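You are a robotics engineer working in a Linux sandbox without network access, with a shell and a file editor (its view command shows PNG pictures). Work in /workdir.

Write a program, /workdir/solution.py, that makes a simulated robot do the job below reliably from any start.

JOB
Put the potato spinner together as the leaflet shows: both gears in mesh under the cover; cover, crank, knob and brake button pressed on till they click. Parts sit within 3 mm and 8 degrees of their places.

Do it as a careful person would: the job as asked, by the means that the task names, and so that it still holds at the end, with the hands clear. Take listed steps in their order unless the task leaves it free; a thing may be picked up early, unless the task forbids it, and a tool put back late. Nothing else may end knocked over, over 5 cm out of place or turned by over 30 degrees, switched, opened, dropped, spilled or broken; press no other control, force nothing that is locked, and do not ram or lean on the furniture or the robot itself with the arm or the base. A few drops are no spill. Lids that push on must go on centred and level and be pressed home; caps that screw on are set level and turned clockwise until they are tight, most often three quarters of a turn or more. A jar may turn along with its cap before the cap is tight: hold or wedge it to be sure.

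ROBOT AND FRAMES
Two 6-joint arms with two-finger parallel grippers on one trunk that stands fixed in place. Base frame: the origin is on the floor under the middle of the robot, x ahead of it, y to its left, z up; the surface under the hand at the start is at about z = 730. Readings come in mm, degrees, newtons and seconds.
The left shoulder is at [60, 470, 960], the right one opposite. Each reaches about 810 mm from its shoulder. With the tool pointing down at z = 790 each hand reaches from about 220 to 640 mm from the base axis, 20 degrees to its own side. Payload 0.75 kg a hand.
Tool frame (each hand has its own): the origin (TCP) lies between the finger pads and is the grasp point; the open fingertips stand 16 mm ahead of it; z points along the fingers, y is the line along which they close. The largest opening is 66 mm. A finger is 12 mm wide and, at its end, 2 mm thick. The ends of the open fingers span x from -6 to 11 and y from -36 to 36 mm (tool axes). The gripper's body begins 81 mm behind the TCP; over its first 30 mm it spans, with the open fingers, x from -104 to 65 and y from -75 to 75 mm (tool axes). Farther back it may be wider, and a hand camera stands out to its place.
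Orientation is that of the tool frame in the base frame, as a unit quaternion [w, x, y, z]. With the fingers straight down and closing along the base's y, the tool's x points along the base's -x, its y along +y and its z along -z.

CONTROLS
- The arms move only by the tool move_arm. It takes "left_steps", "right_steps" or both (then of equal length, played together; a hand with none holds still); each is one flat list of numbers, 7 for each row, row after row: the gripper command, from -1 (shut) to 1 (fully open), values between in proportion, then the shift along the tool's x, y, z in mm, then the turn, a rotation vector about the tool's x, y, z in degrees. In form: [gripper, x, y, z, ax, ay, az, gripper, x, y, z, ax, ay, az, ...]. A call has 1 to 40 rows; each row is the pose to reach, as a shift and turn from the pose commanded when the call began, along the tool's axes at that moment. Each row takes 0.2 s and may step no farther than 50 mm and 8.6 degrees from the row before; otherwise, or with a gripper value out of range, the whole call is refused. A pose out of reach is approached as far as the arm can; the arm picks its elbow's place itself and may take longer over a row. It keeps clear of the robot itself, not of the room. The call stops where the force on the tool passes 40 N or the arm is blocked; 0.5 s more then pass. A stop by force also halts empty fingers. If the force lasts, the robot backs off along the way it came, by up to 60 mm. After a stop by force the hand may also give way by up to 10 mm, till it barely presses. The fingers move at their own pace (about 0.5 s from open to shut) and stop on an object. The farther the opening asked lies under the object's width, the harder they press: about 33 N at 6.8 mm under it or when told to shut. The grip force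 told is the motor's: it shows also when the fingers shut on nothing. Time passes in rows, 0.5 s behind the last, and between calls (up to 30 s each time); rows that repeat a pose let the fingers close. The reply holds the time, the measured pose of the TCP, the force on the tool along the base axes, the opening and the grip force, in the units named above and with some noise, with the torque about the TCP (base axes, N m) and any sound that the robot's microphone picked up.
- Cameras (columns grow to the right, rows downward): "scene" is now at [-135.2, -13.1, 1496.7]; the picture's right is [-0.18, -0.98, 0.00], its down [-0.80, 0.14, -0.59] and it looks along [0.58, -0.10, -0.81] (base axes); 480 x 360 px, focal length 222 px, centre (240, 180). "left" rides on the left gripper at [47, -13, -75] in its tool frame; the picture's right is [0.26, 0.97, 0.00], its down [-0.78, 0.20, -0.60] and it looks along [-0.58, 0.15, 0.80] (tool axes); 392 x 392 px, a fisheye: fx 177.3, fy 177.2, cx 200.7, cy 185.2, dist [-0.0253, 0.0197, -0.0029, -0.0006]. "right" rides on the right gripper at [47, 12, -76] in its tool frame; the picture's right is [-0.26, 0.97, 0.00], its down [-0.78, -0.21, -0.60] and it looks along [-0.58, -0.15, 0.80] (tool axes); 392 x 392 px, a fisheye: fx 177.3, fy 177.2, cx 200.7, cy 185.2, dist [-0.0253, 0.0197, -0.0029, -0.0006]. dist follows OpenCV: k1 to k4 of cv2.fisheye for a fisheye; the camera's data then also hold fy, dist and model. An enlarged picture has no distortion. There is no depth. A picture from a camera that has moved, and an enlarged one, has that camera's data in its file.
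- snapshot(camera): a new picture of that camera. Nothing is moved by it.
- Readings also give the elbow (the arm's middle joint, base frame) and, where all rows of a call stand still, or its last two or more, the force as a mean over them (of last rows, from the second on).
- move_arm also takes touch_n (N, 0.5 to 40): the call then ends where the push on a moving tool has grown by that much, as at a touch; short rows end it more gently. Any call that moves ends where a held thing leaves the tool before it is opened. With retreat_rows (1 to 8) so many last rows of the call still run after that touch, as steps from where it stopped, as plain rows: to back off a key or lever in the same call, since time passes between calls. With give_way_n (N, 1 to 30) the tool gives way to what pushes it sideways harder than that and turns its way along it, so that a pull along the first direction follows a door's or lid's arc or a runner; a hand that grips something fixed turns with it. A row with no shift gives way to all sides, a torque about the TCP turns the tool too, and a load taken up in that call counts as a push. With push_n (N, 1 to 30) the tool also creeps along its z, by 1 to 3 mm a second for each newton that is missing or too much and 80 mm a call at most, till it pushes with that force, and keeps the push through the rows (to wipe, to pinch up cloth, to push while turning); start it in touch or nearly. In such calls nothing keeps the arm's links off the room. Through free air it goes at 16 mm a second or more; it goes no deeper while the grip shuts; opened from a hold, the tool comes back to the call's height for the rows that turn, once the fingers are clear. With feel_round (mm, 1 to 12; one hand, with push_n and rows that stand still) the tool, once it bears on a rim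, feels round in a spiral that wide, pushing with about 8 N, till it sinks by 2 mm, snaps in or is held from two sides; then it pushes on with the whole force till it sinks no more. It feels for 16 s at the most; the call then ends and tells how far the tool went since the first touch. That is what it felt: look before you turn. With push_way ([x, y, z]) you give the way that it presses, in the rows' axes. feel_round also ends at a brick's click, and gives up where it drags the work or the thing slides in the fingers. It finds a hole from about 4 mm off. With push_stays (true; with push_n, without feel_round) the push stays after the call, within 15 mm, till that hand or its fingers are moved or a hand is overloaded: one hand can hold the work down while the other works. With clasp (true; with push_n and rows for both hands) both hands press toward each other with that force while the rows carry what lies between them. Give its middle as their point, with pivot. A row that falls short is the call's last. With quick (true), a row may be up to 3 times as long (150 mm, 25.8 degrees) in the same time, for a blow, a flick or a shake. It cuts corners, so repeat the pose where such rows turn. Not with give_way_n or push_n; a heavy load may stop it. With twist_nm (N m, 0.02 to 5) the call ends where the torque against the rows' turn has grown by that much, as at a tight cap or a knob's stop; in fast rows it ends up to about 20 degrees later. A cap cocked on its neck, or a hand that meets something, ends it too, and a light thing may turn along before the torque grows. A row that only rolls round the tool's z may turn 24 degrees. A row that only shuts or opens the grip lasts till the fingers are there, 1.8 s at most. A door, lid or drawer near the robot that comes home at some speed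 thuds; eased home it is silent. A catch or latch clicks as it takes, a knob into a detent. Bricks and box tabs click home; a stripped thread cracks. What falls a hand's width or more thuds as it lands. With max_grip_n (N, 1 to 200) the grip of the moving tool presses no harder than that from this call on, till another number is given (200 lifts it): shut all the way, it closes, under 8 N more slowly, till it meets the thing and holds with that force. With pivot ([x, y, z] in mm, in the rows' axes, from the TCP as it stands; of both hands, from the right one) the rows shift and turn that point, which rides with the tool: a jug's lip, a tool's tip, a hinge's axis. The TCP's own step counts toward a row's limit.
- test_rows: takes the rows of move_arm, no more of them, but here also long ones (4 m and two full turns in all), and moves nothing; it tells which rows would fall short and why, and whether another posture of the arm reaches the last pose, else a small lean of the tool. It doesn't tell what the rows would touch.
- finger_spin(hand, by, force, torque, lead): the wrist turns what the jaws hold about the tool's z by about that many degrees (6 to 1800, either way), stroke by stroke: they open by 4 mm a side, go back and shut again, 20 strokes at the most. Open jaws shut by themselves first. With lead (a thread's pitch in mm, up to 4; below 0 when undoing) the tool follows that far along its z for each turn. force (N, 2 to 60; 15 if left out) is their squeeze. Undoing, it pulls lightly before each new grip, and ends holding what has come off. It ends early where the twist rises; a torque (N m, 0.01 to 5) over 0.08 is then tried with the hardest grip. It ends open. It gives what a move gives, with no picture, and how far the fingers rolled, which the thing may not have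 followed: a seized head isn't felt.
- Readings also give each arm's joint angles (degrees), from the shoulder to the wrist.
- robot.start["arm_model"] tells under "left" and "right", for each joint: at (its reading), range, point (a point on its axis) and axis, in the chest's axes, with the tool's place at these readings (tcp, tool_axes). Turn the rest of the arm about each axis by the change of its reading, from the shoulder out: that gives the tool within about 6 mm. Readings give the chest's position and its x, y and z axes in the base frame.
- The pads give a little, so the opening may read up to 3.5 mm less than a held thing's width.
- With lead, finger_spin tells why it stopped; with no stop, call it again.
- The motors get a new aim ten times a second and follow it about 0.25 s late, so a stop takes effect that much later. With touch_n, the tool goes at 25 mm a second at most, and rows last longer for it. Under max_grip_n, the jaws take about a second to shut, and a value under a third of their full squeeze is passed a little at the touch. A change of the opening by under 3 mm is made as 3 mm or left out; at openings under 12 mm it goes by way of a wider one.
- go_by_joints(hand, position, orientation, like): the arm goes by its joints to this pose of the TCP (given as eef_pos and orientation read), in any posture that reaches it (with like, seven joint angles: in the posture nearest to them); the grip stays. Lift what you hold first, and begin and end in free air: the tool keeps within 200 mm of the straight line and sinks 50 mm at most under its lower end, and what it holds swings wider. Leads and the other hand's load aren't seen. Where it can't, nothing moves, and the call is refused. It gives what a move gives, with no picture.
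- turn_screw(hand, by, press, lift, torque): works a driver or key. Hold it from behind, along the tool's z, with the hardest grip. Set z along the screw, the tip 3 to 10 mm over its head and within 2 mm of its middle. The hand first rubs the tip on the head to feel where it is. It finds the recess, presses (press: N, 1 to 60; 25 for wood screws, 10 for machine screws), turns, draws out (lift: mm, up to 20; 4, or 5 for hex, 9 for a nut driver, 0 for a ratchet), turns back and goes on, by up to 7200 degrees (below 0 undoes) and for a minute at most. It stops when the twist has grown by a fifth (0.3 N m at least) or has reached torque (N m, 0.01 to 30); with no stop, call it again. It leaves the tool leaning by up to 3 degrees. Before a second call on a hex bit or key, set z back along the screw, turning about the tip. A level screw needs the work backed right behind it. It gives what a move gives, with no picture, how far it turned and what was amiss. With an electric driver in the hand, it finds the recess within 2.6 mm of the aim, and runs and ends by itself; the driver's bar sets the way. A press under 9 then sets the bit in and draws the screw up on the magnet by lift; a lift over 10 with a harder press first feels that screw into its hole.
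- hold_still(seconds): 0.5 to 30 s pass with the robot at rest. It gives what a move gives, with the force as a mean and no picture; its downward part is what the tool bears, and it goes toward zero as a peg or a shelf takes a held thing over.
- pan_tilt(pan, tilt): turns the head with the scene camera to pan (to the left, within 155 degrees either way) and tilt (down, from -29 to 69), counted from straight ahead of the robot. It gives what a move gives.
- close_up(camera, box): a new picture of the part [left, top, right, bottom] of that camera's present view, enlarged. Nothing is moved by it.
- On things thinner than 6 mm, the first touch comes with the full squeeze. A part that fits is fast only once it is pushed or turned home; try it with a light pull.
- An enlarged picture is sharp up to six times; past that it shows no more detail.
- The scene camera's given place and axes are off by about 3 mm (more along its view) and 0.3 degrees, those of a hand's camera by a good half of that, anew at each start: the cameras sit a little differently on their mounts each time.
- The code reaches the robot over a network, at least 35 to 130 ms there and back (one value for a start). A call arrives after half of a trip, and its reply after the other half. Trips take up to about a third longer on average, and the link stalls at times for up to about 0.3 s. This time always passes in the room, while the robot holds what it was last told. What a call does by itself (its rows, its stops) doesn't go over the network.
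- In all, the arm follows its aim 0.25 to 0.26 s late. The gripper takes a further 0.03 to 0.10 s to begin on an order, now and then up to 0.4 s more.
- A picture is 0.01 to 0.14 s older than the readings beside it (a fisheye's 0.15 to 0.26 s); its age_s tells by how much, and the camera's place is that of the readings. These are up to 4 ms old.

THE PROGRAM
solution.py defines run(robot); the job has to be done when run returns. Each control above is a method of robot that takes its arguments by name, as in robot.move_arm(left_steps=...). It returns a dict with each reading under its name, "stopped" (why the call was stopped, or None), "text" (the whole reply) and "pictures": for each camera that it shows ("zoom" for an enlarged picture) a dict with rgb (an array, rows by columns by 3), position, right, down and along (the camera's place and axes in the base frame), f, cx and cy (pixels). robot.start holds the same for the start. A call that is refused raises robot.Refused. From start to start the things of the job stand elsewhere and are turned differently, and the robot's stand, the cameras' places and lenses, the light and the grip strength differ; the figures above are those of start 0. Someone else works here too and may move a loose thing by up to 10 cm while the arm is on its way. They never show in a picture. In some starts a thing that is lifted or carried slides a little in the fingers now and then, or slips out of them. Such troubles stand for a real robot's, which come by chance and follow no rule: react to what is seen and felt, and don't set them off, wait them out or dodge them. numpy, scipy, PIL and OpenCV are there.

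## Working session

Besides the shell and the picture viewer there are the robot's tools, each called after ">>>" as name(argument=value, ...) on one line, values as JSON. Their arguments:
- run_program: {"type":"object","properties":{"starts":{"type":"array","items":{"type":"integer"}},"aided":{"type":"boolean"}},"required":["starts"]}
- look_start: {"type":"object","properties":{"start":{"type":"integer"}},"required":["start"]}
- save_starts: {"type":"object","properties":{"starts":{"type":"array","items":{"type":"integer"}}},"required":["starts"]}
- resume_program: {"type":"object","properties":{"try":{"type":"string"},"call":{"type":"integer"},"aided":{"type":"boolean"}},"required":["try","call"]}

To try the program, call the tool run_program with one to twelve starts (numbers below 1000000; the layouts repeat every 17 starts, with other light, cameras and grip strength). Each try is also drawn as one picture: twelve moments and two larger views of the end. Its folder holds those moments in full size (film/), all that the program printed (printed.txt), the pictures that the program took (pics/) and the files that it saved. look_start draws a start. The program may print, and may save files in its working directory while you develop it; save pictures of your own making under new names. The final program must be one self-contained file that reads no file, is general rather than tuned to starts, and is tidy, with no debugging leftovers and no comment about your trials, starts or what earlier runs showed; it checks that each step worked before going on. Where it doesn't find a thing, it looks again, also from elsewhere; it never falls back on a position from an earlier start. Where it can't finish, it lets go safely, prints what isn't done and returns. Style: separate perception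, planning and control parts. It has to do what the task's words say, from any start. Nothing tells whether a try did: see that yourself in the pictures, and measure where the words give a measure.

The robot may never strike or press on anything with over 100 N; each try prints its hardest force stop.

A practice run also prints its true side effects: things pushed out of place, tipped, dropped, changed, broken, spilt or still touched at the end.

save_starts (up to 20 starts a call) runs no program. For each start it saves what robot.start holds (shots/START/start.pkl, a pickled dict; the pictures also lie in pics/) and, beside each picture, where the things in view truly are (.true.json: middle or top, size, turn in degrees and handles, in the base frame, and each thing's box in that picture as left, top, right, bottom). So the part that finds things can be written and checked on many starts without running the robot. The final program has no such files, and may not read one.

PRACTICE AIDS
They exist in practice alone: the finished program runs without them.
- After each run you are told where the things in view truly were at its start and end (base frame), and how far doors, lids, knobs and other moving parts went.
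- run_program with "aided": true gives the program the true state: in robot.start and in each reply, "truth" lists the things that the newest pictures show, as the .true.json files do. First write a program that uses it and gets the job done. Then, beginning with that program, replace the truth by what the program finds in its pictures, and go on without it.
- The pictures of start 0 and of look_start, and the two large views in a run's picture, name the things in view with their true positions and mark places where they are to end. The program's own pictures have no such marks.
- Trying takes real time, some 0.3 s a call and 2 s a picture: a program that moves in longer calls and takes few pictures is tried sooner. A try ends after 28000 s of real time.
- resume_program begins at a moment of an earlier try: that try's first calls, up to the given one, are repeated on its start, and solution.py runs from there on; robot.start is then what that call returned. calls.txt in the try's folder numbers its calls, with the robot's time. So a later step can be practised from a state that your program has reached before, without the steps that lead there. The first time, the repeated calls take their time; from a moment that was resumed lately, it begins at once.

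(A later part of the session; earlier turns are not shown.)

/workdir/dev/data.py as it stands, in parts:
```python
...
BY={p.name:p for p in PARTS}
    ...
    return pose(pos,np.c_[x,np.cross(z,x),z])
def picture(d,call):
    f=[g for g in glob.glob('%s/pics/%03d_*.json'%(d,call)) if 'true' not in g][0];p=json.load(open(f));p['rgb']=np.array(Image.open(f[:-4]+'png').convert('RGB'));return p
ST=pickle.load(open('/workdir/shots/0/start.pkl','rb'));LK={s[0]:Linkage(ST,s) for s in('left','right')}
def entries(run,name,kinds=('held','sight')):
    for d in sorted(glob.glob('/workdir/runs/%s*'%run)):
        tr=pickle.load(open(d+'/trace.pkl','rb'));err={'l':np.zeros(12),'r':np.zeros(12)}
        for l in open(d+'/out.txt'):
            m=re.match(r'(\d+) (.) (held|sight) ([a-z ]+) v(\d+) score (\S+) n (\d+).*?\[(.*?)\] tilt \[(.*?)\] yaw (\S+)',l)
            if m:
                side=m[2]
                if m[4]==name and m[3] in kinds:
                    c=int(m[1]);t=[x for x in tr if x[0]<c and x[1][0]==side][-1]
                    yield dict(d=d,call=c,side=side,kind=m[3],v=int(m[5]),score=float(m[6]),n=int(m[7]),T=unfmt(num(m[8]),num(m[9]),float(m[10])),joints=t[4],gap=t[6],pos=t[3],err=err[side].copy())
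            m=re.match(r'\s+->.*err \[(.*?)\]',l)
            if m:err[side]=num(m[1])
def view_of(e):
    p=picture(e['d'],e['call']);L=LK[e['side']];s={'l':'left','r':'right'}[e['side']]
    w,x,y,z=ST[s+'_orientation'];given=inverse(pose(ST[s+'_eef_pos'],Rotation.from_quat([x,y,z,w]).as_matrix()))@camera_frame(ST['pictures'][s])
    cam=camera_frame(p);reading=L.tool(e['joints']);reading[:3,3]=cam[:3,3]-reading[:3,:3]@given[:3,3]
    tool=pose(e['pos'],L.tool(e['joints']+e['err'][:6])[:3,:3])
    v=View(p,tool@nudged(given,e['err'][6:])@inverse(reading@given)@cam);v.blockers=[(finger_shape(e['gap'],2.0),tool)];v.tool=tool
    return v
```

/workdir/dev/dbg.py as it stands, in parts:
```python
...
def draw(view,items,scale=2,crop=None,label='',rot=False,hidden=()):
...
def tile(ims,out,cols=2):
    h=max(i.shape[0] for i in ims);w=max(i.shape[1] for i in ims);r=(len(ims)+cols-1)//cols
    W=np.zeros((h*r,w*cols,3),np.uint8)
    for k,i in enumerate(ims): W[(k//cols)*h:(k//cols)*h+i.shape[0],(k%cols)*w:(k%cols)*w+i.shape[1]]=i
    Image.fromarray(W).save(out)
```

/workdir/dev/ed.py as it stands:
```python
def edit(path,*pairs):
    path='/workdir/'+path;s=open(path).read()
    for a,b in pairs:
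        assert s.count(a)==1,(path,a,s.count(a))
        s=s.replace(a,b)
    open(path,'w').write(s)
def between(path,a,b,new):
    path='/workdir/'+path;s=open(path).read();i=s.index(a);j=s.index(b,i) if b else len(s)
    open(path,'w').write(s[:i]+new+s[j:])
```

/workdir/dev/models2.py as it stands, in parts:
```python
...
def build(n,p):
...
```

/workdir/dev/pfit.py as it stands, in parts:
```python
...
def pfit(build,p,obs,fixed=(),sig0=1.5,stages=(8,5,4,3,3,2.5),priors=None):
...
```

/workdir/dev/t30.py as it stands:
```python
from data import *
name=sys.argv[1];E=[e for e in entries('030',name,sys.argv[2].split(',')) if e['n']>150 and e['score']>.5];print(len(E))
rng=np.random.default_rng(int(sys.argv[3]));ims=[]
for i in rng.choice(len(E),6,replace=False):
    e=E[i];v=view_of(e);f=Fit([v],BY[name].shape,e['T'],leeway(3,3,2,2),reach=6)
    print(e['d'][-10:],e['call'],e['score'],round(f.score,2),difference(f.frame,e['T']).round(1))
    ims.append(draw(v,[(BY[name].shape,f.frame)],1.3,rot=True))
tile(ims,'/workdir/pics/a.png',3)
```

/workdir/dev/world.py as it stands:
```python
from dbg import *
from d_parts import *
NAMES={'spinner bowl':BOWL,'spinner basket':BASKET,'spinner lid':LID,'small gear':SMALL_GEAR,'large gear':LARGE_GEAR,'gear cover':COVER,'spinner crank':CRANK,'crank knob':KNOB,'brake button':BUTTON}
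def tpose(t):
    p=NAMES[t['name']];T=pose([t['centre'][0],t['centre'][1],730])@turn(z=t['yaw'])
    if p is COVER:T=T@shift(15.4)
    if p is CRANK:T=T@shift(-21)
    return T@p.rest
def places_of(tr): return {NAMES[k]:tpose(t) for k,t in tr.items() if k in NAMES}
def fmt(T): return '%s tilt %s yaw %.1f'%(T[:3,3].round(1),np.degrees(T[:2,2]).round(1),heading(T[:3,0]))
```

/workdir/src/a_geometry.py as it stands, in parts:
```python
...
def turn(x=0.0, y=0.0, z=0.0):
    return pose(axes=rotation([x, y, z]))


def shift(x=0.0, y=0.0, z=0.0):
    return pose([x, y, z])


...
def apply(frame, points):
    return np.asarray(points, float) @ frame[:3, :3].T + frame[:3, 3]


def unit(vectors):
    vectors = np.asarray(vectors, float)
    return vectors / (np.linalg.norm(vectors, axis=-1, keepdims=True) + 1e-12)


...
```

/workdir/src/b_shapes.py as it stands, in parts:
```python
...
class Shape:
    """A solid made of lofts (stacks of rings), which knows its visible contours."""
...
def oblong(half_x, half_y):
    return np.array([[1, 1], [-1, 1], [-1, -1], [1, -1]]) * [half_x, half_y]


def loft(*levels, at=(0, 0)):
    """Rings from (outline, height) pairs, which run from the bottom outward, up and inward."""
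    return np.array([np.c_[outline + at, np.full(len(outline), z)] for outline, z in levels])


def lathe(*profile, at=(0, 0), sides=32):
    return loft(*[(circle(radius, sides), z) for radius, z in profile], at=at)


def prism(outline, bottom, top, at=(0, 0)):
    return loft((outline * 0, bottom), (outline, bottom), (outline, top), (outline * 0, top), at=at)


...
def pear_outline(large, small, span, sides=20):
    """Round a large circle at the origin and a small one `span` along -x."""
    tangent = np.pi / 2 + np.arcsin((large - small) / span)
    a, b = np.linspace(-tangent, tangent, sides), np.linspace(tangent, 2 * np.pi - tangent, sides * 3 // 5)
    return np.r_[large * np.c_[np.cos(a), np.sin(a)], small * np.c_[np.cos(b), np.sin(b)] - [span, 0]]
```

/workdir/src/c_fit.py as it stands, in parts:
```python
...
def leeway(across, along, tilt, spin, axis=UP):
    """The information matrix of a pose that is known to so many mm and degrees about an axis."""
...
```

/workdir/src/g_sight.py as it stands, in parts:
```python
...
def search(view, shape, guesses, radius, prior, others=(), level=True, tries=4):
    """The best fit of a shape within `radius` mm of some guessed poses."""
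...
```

View /workdir/pics/a.png

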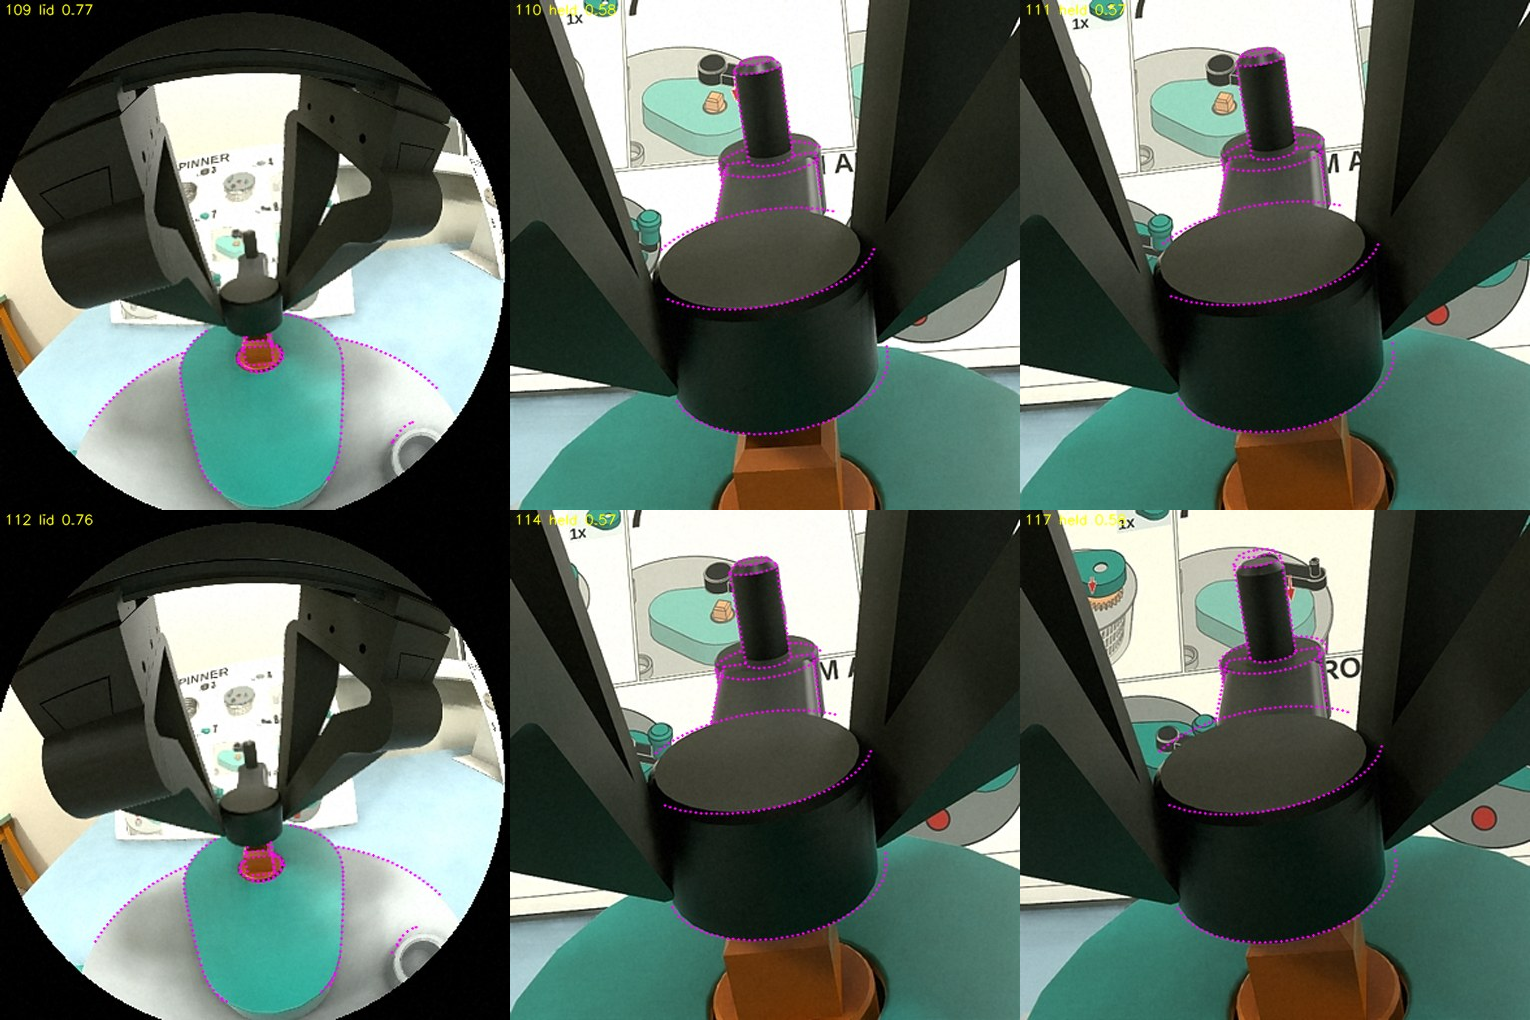

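```bash
cd /workdir && ls runs/030_start7/pics | grep png | sed 's/_.*//' | sort -n | tr '\n' ' ' | cut -c1-900; echo; grep "close_up\|snapshot" runs/030_start7/calls.txt | cut -d' ' -f1 | tr '\n' ' ' | cut -c1-900; head -5 runs/030_start7/calls.txt
```

```text
000 000 000 004 005 006 007 008 009 010 011 012 013 014 015 016 019 021 025 028 030 033 035 041 043 047 050 052 055 057 066 069 077 095 099 124 134 149 154 177 186 201 204 230 231 233 234 235 236 238 248 261 265 289 290 291 292 293 294 295 299 302 312 330 334 343 356 367 375 378 380 393 413 416 427 447 458 461 465 467 475 489 492 501 502 513 523 524 532 535 537 544 564 566 577 578 596 607 608 611 615 618 625 641 645 656 657 673 684 685 688 691 724 727 730 737 756 759 766 767 779 790 791 794 797 798 827 832 833 837 850 863 868 877 878 879 892 912 913 914 929 948 949 950 964 985 986 987 1003 1020 1021 1022 1042 1054 1055 1056 1059 1061 1063 1066 1068 1070 1072 1075 1077 1083 1085 1088 1092 1094 1096 1098 1101 1103 1109 1112 1114 1118 1121 1123 1125 1128 1130 1136 1139 1141 1145 1147 1149 1151 1156 1158 1165 1168 1170 1174 1176 1178 1180 1185 1187 

3 4 5 6 7 8 9 10 11 12 13 14 15 17 19 22 24 26 28 30 34 36 39 41 43 45 47 54 56 63 79 82 104 113 126 130 151 159 173 176 200 201 202 203 204 205 207 216 229 232 255 256 257 258 259 260 261 264 267 277 294 297 306 318 329 336 339 341 353 373 375 386 405 416 419 422 424 432 446 448 457 458 469 479 480 487 490 492 499 518 520 531 532 549 560 561 564 567 570 577 593 596 607 608 624 634 635 638 641 673 676 679 686 704 707 714 715 727 737 738 741 744 745 774 778 779 783 796 809 813 822 823 824 837 857 858 859 873 892 893 894 908 929 930 931 946 963 964 965 985 996 997 998 1001 1003 1005 1008 1010 1012 1014 1017 1019 1025 1027 1029 1033 1035 1037 1039 1042 1044 1050 1053 1055 1059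 1061 1063 1065 1068 1070 1076 1079 1081 1085 1087 1089 1091 1095 1097 1104 1107 1109 1113 1115 1117 1119 1124 1126 
1 3.4 s move_arm
2 7.4 s move_arm
3 7.4 s close_up
4 8.0 s close_up
5 8.6 s close_up
```

```bash
cd /workdir/dev && python - <<'E'
from ed import *
between('dev/data.py','def picture(d,call):','ST=pickle','''import functools
@functools.cache
def files(d):
    fs=sorted((g for g in glob.glob(d+'/pics/*.json') if 'true' not in g and '/000_' not in g),key=lambda g:int(g.split('/')[-1].split('_')[0]))
    return dict(zip([int(l.split()[0]) for l in open(d+'/calls.txt') if 'close_up' in l or 'snapshot' in l],fs))
def picture(d,call):
    f=files(d)[call];p=json.load(open(f));p['rgb']=np.array(Image.open(f[:-4]+'png').convert('RGB'));return p
''')
edit('dev/data.py',("if m[4]==name and m[3] in kinds:","if m[4]==name and m[3] in kinds and int(m[1]) in files(d):"))
E
python t30.py crank held,sight 1
```

```text
232
030_start7 779 0.65 0.65 [ 0.2 -1.3 -0.8 -0.1 -0.   0.1]
30_start14 798 0.69 0.7 [ 0.1  0.2 -0.8  0.   0.1 -0. ]
030_start9 1044 0.6 0.48 [ 1.8  0.9 -1.   1.5 -1.5  0.7]
30_start14 693 0.73 0.68 [-0.3  0.4  0.4 -0.1  0.   0. ]
030_start1 1005 0.65 0.52 [ 1.3 -1.4 -4.5 -0.9 -0.6  0.3]
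030_start0 704 0.64 0.56 [-0.2  1.2 -1.9 -0.3  3.  -0.1]
```

View /workdir/pics/a.png

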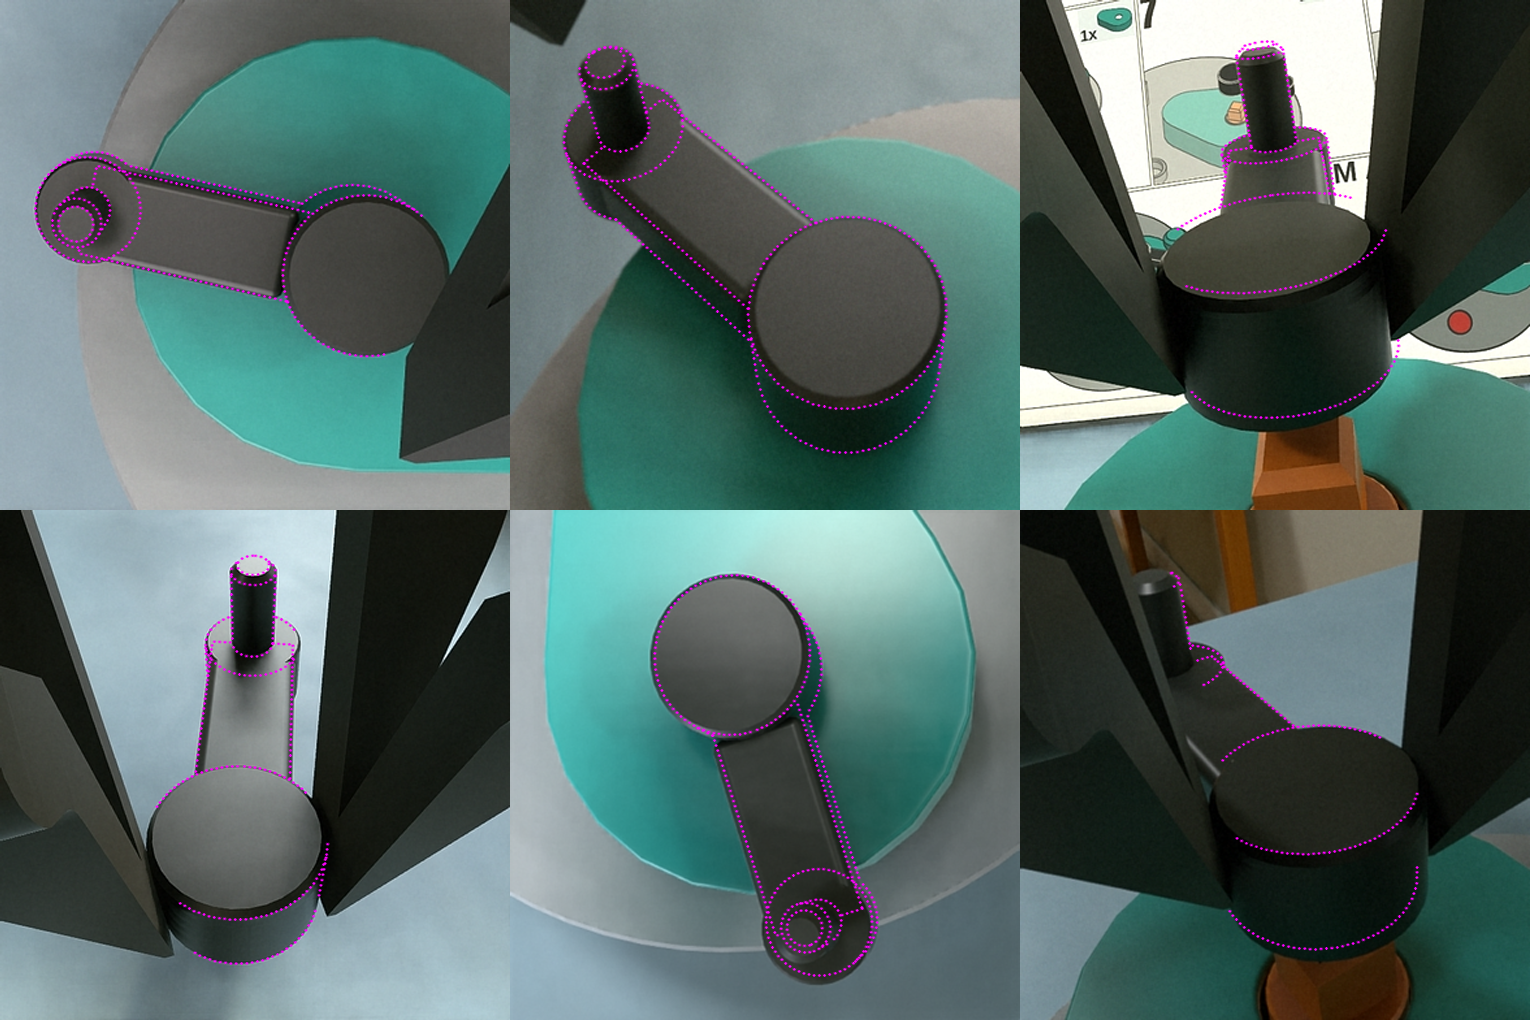

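```bash
cd /workdir/dev && cat > t31.py <<'E'
from data import *
from pfit import pfit
def rounded(hx,hy,r):
    a=np.radians(np.arange(0,91,18))
    q=np.c_[hx-r+r*np.cos(a),hy-r+r*np.sin(a)]
    return np.r_[q,q[::-1]*[-1,1],-q,q[::-1]*[1,-1]]
def crank(p):
    o=rounded((p['ah']-p['a0'])/2,p['aw'],p['ar'])
    return Shape(lathe((0,0),(p['r'],0),(p['r'],p['hc']),(p['rt'],p['h']),(0,p['h'])),
      apply(shift(z=(p['ah']+p['a0'])/2)@turn(y=90),loft((o,8),(o,40),(o*.85,46))),
      lathe((0,0),(p['br'],0),(p['br'],p['bh']),(0,p['bh']),at=(46,0)),
      lathe((p['pr'],p['bh']),(p['pr'],p['pc']),(p['pt'],p['ph']),(0,p['ph']),at=(46,0),sides=24))
def button(p): return Shape(lathe((0,0),(p['r0'],0),(p['r1'],p['z1']),(p['r1'],p['z2']),(p['r2'],p['z2']),(12,p['z3']),(p['r4'],24),(0,24)))
def knob(p): return Shape(lathe((4.5,12),(p['ri'],p['zi']),(p['rc'],0),(p['r0'],0),(p['r1'],p['z1']),(13.5,p['z2']),(p['r3'],p['z3']),(p['r4'],p['h']),(0,p['h'])))
def cover(p):
    o=lambda d:pear_outline(38.5-d,p['r']-d,p['s'])
    return Shape(loft((o(p['d0']),0),(o(0),p['hc']),(o(p['c']),p['h']),(unit(o(0))*p['hole'],p['h']),(unit(o(0))*p['hole'],p['hb'])))
def lid(p): return Shape(lathe((p['ri'],p['zb']),(95,p['zb']),(95,0),(p['rb'],0),(p['rb'],p['hb']),(p['ri'],p['hb']),(p['ri'],p['zb']),sides=64),
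    lathe((86,p['zs']),(p['rs'],p['zs']),(p['rs'],p['zb']),sides=64),
    lathe((p['gr'],0),(p['gr'],p['gh']),(0,p['gh']),at=(p['gx'],0)),lathe((p['pr'],p['gh']),(p['pr'],p['pc']),(p['pt'],p['ph']),(0,p['ph']),at=(p['gx'],0),sides=24),
    lathe((p['so'],0),(p['so'],p['sh']),(p['si'],p['sh']),(p['si'],.1),(0,.1),at=(p['sx'],p['sy'])),
    prism(oblong(p['hw'],p['hl']),0,p['hh'],at=(p['hx'],0)))
M={'crank':(crank,dict(r=13,hc=14,rt=12,h=15,a0=0.01,ah=11,aw=8,ar=1.5,br=9,bh=11.05,pr=3.9,pc=26.8,pt=2.7,ph=28)),
'brake button':(button,dict(r0=8,r1=9,z1=1,z2=11,r2=12,z3=22,r4=9)),
'knob':(knob,dict(ri=4.5,zi=1.05,rc=5.6,r0=11,r1=11,z1=17.5,z2=24,r3=13.5,z3=30,r4=9.9,h=34)),
'cover':(cover,dict(r=23.7,s=45.6,d0=0,hc=23.4,c=.6,h=24,hole=10.8,hb=22)),
'lid':(lid,dict(ri=6.5,zb=-2.1,rb=11.5,hb=3,zs=-13,rs=88,gr=11.7,gh=3.4,gx=45.7,pr=3.9,pc=20.8,pt=2.8,ph=22,so=12.7,sh=9.55,si=9.4,sx=-11.9,sy=-61.7,hw=4.9,hl=24.4,hh=25,hx=-55.6))}
if __name__=='__main__':
    name=sys.argv[1];build,p=M[name]
    E=[e for e in entries('030',name) if e['n']>200 and e['score']>.55]
    if name=='lid':
        first={}
        for l in E:first.setdefault(l['d'],min([int(x.split()[2]) for x in open(l['d']+'/out.txt') if x.startswith('== checkpoint') and x.split()[3]=='lid']))
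        E=[e for e in E if e['call']<first[e['d']]+15]
    print(len(E))
    rng=np.random.default_rng(0);obs=[]
    for i in rng.choice(len(E),min(len(E),48),replace=False):
        e=E[i];v=view_of(e);f=search(v,build(p),[e['T']],4,leeway(4,4,2,2 if BY[name].period else .1,e['T'][:3,2]),level=False)
        if f.score>.5:obs.append((v,f.frame))
    print(len(obs))
    p,Ts=pfit(build,p,obs,stages=(5,4,3,3,2.5,2.5),priors=[leeway(20,20,4,4 if BY[name].period else .01,T[:3,2]) for v,T in obs])
    tile([draw(obs[i][0],[(build(p),Ts[i])],1.3,rot=True) for i in range(6)],'/workdir/pics/%s.png'%name[:3],3)
E
export OMP_NUM_THREADS=1; (python t31.py crank; python t31.py 'brake button'; python t31.py knob) > /tmp/a.txt 2>&1 & (python t31.py cover; python t31.py lid) > /tmp/b.txt 2>&1; wait; cat /tmp/a.txt /tmp/b.txt
```

```text
221
47
score 0.75 rms 0.39 r=13.02(0.01) hc=15.01(0.03) rt=12.07(0.01) h=16.11(0.03) a0=0.91(0.15) ah=11.54(0.15) aw=7.78(0.01) ar=0.76(0.23) br=8.87(0.01) bh=11.98(0.03) pr=3.98(0.01) pc=26.86(0.04) pt=2.82(0.01) ph=28.19(0.04)
90
48
score 0.79 rms 0.32 r0=8.00(1.50) r1=8.99(0.02) z1=0.99(0.04) z2=10.88(0.02) r2=11.99(0.01) z3=21.96(0.01) r4=9.00(0.00)
144
48
score 0.81 rms 0.32 ri=4.48(0.09) zi=0.97(0.04) rc=5.58(0.03) r0=10.93(0.01) r1=11.02(0.01) z1=17.28(0.05) z2=23.81(0.03) r3=13.52(0.01) z3=29.93(0.03) r4=10.01(0.01) h=33.96(0.03)
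133
48
score 0.76 rms 0.46 r=23.63(0.02) s=45.77(0.04) d0=-0.18(0.03) hc=24.33(0.27) c=-0.02(0.02) h=23.97(0.08) hole=10.93(0.01) hb=23.85(0.09)
132
48
score 0.74 rms 0.43 ri=6.54(0.03) zb=-0.07(0.09) rb=11.86(0.02) hb=2.68(0.07) zs=-13.00(1.50) rs=87.78(0.05) gr=11.91(0.03) gh=3.23(0.08) gx=45.92(0.04) pr=3.94(0.03) pc=20.49(0.11) pt=2.45(0.06) ph=22.29(0.12) so=12.85(0.02) sh=9.65(0.07) si=9.65(0.03) sx=-12.14(0.05) sy=-62.30(0.03) hw=5.54(0.02) hl=24.57(0.04) hh=24.41(0.08) hx=-56.32(0.03)
```

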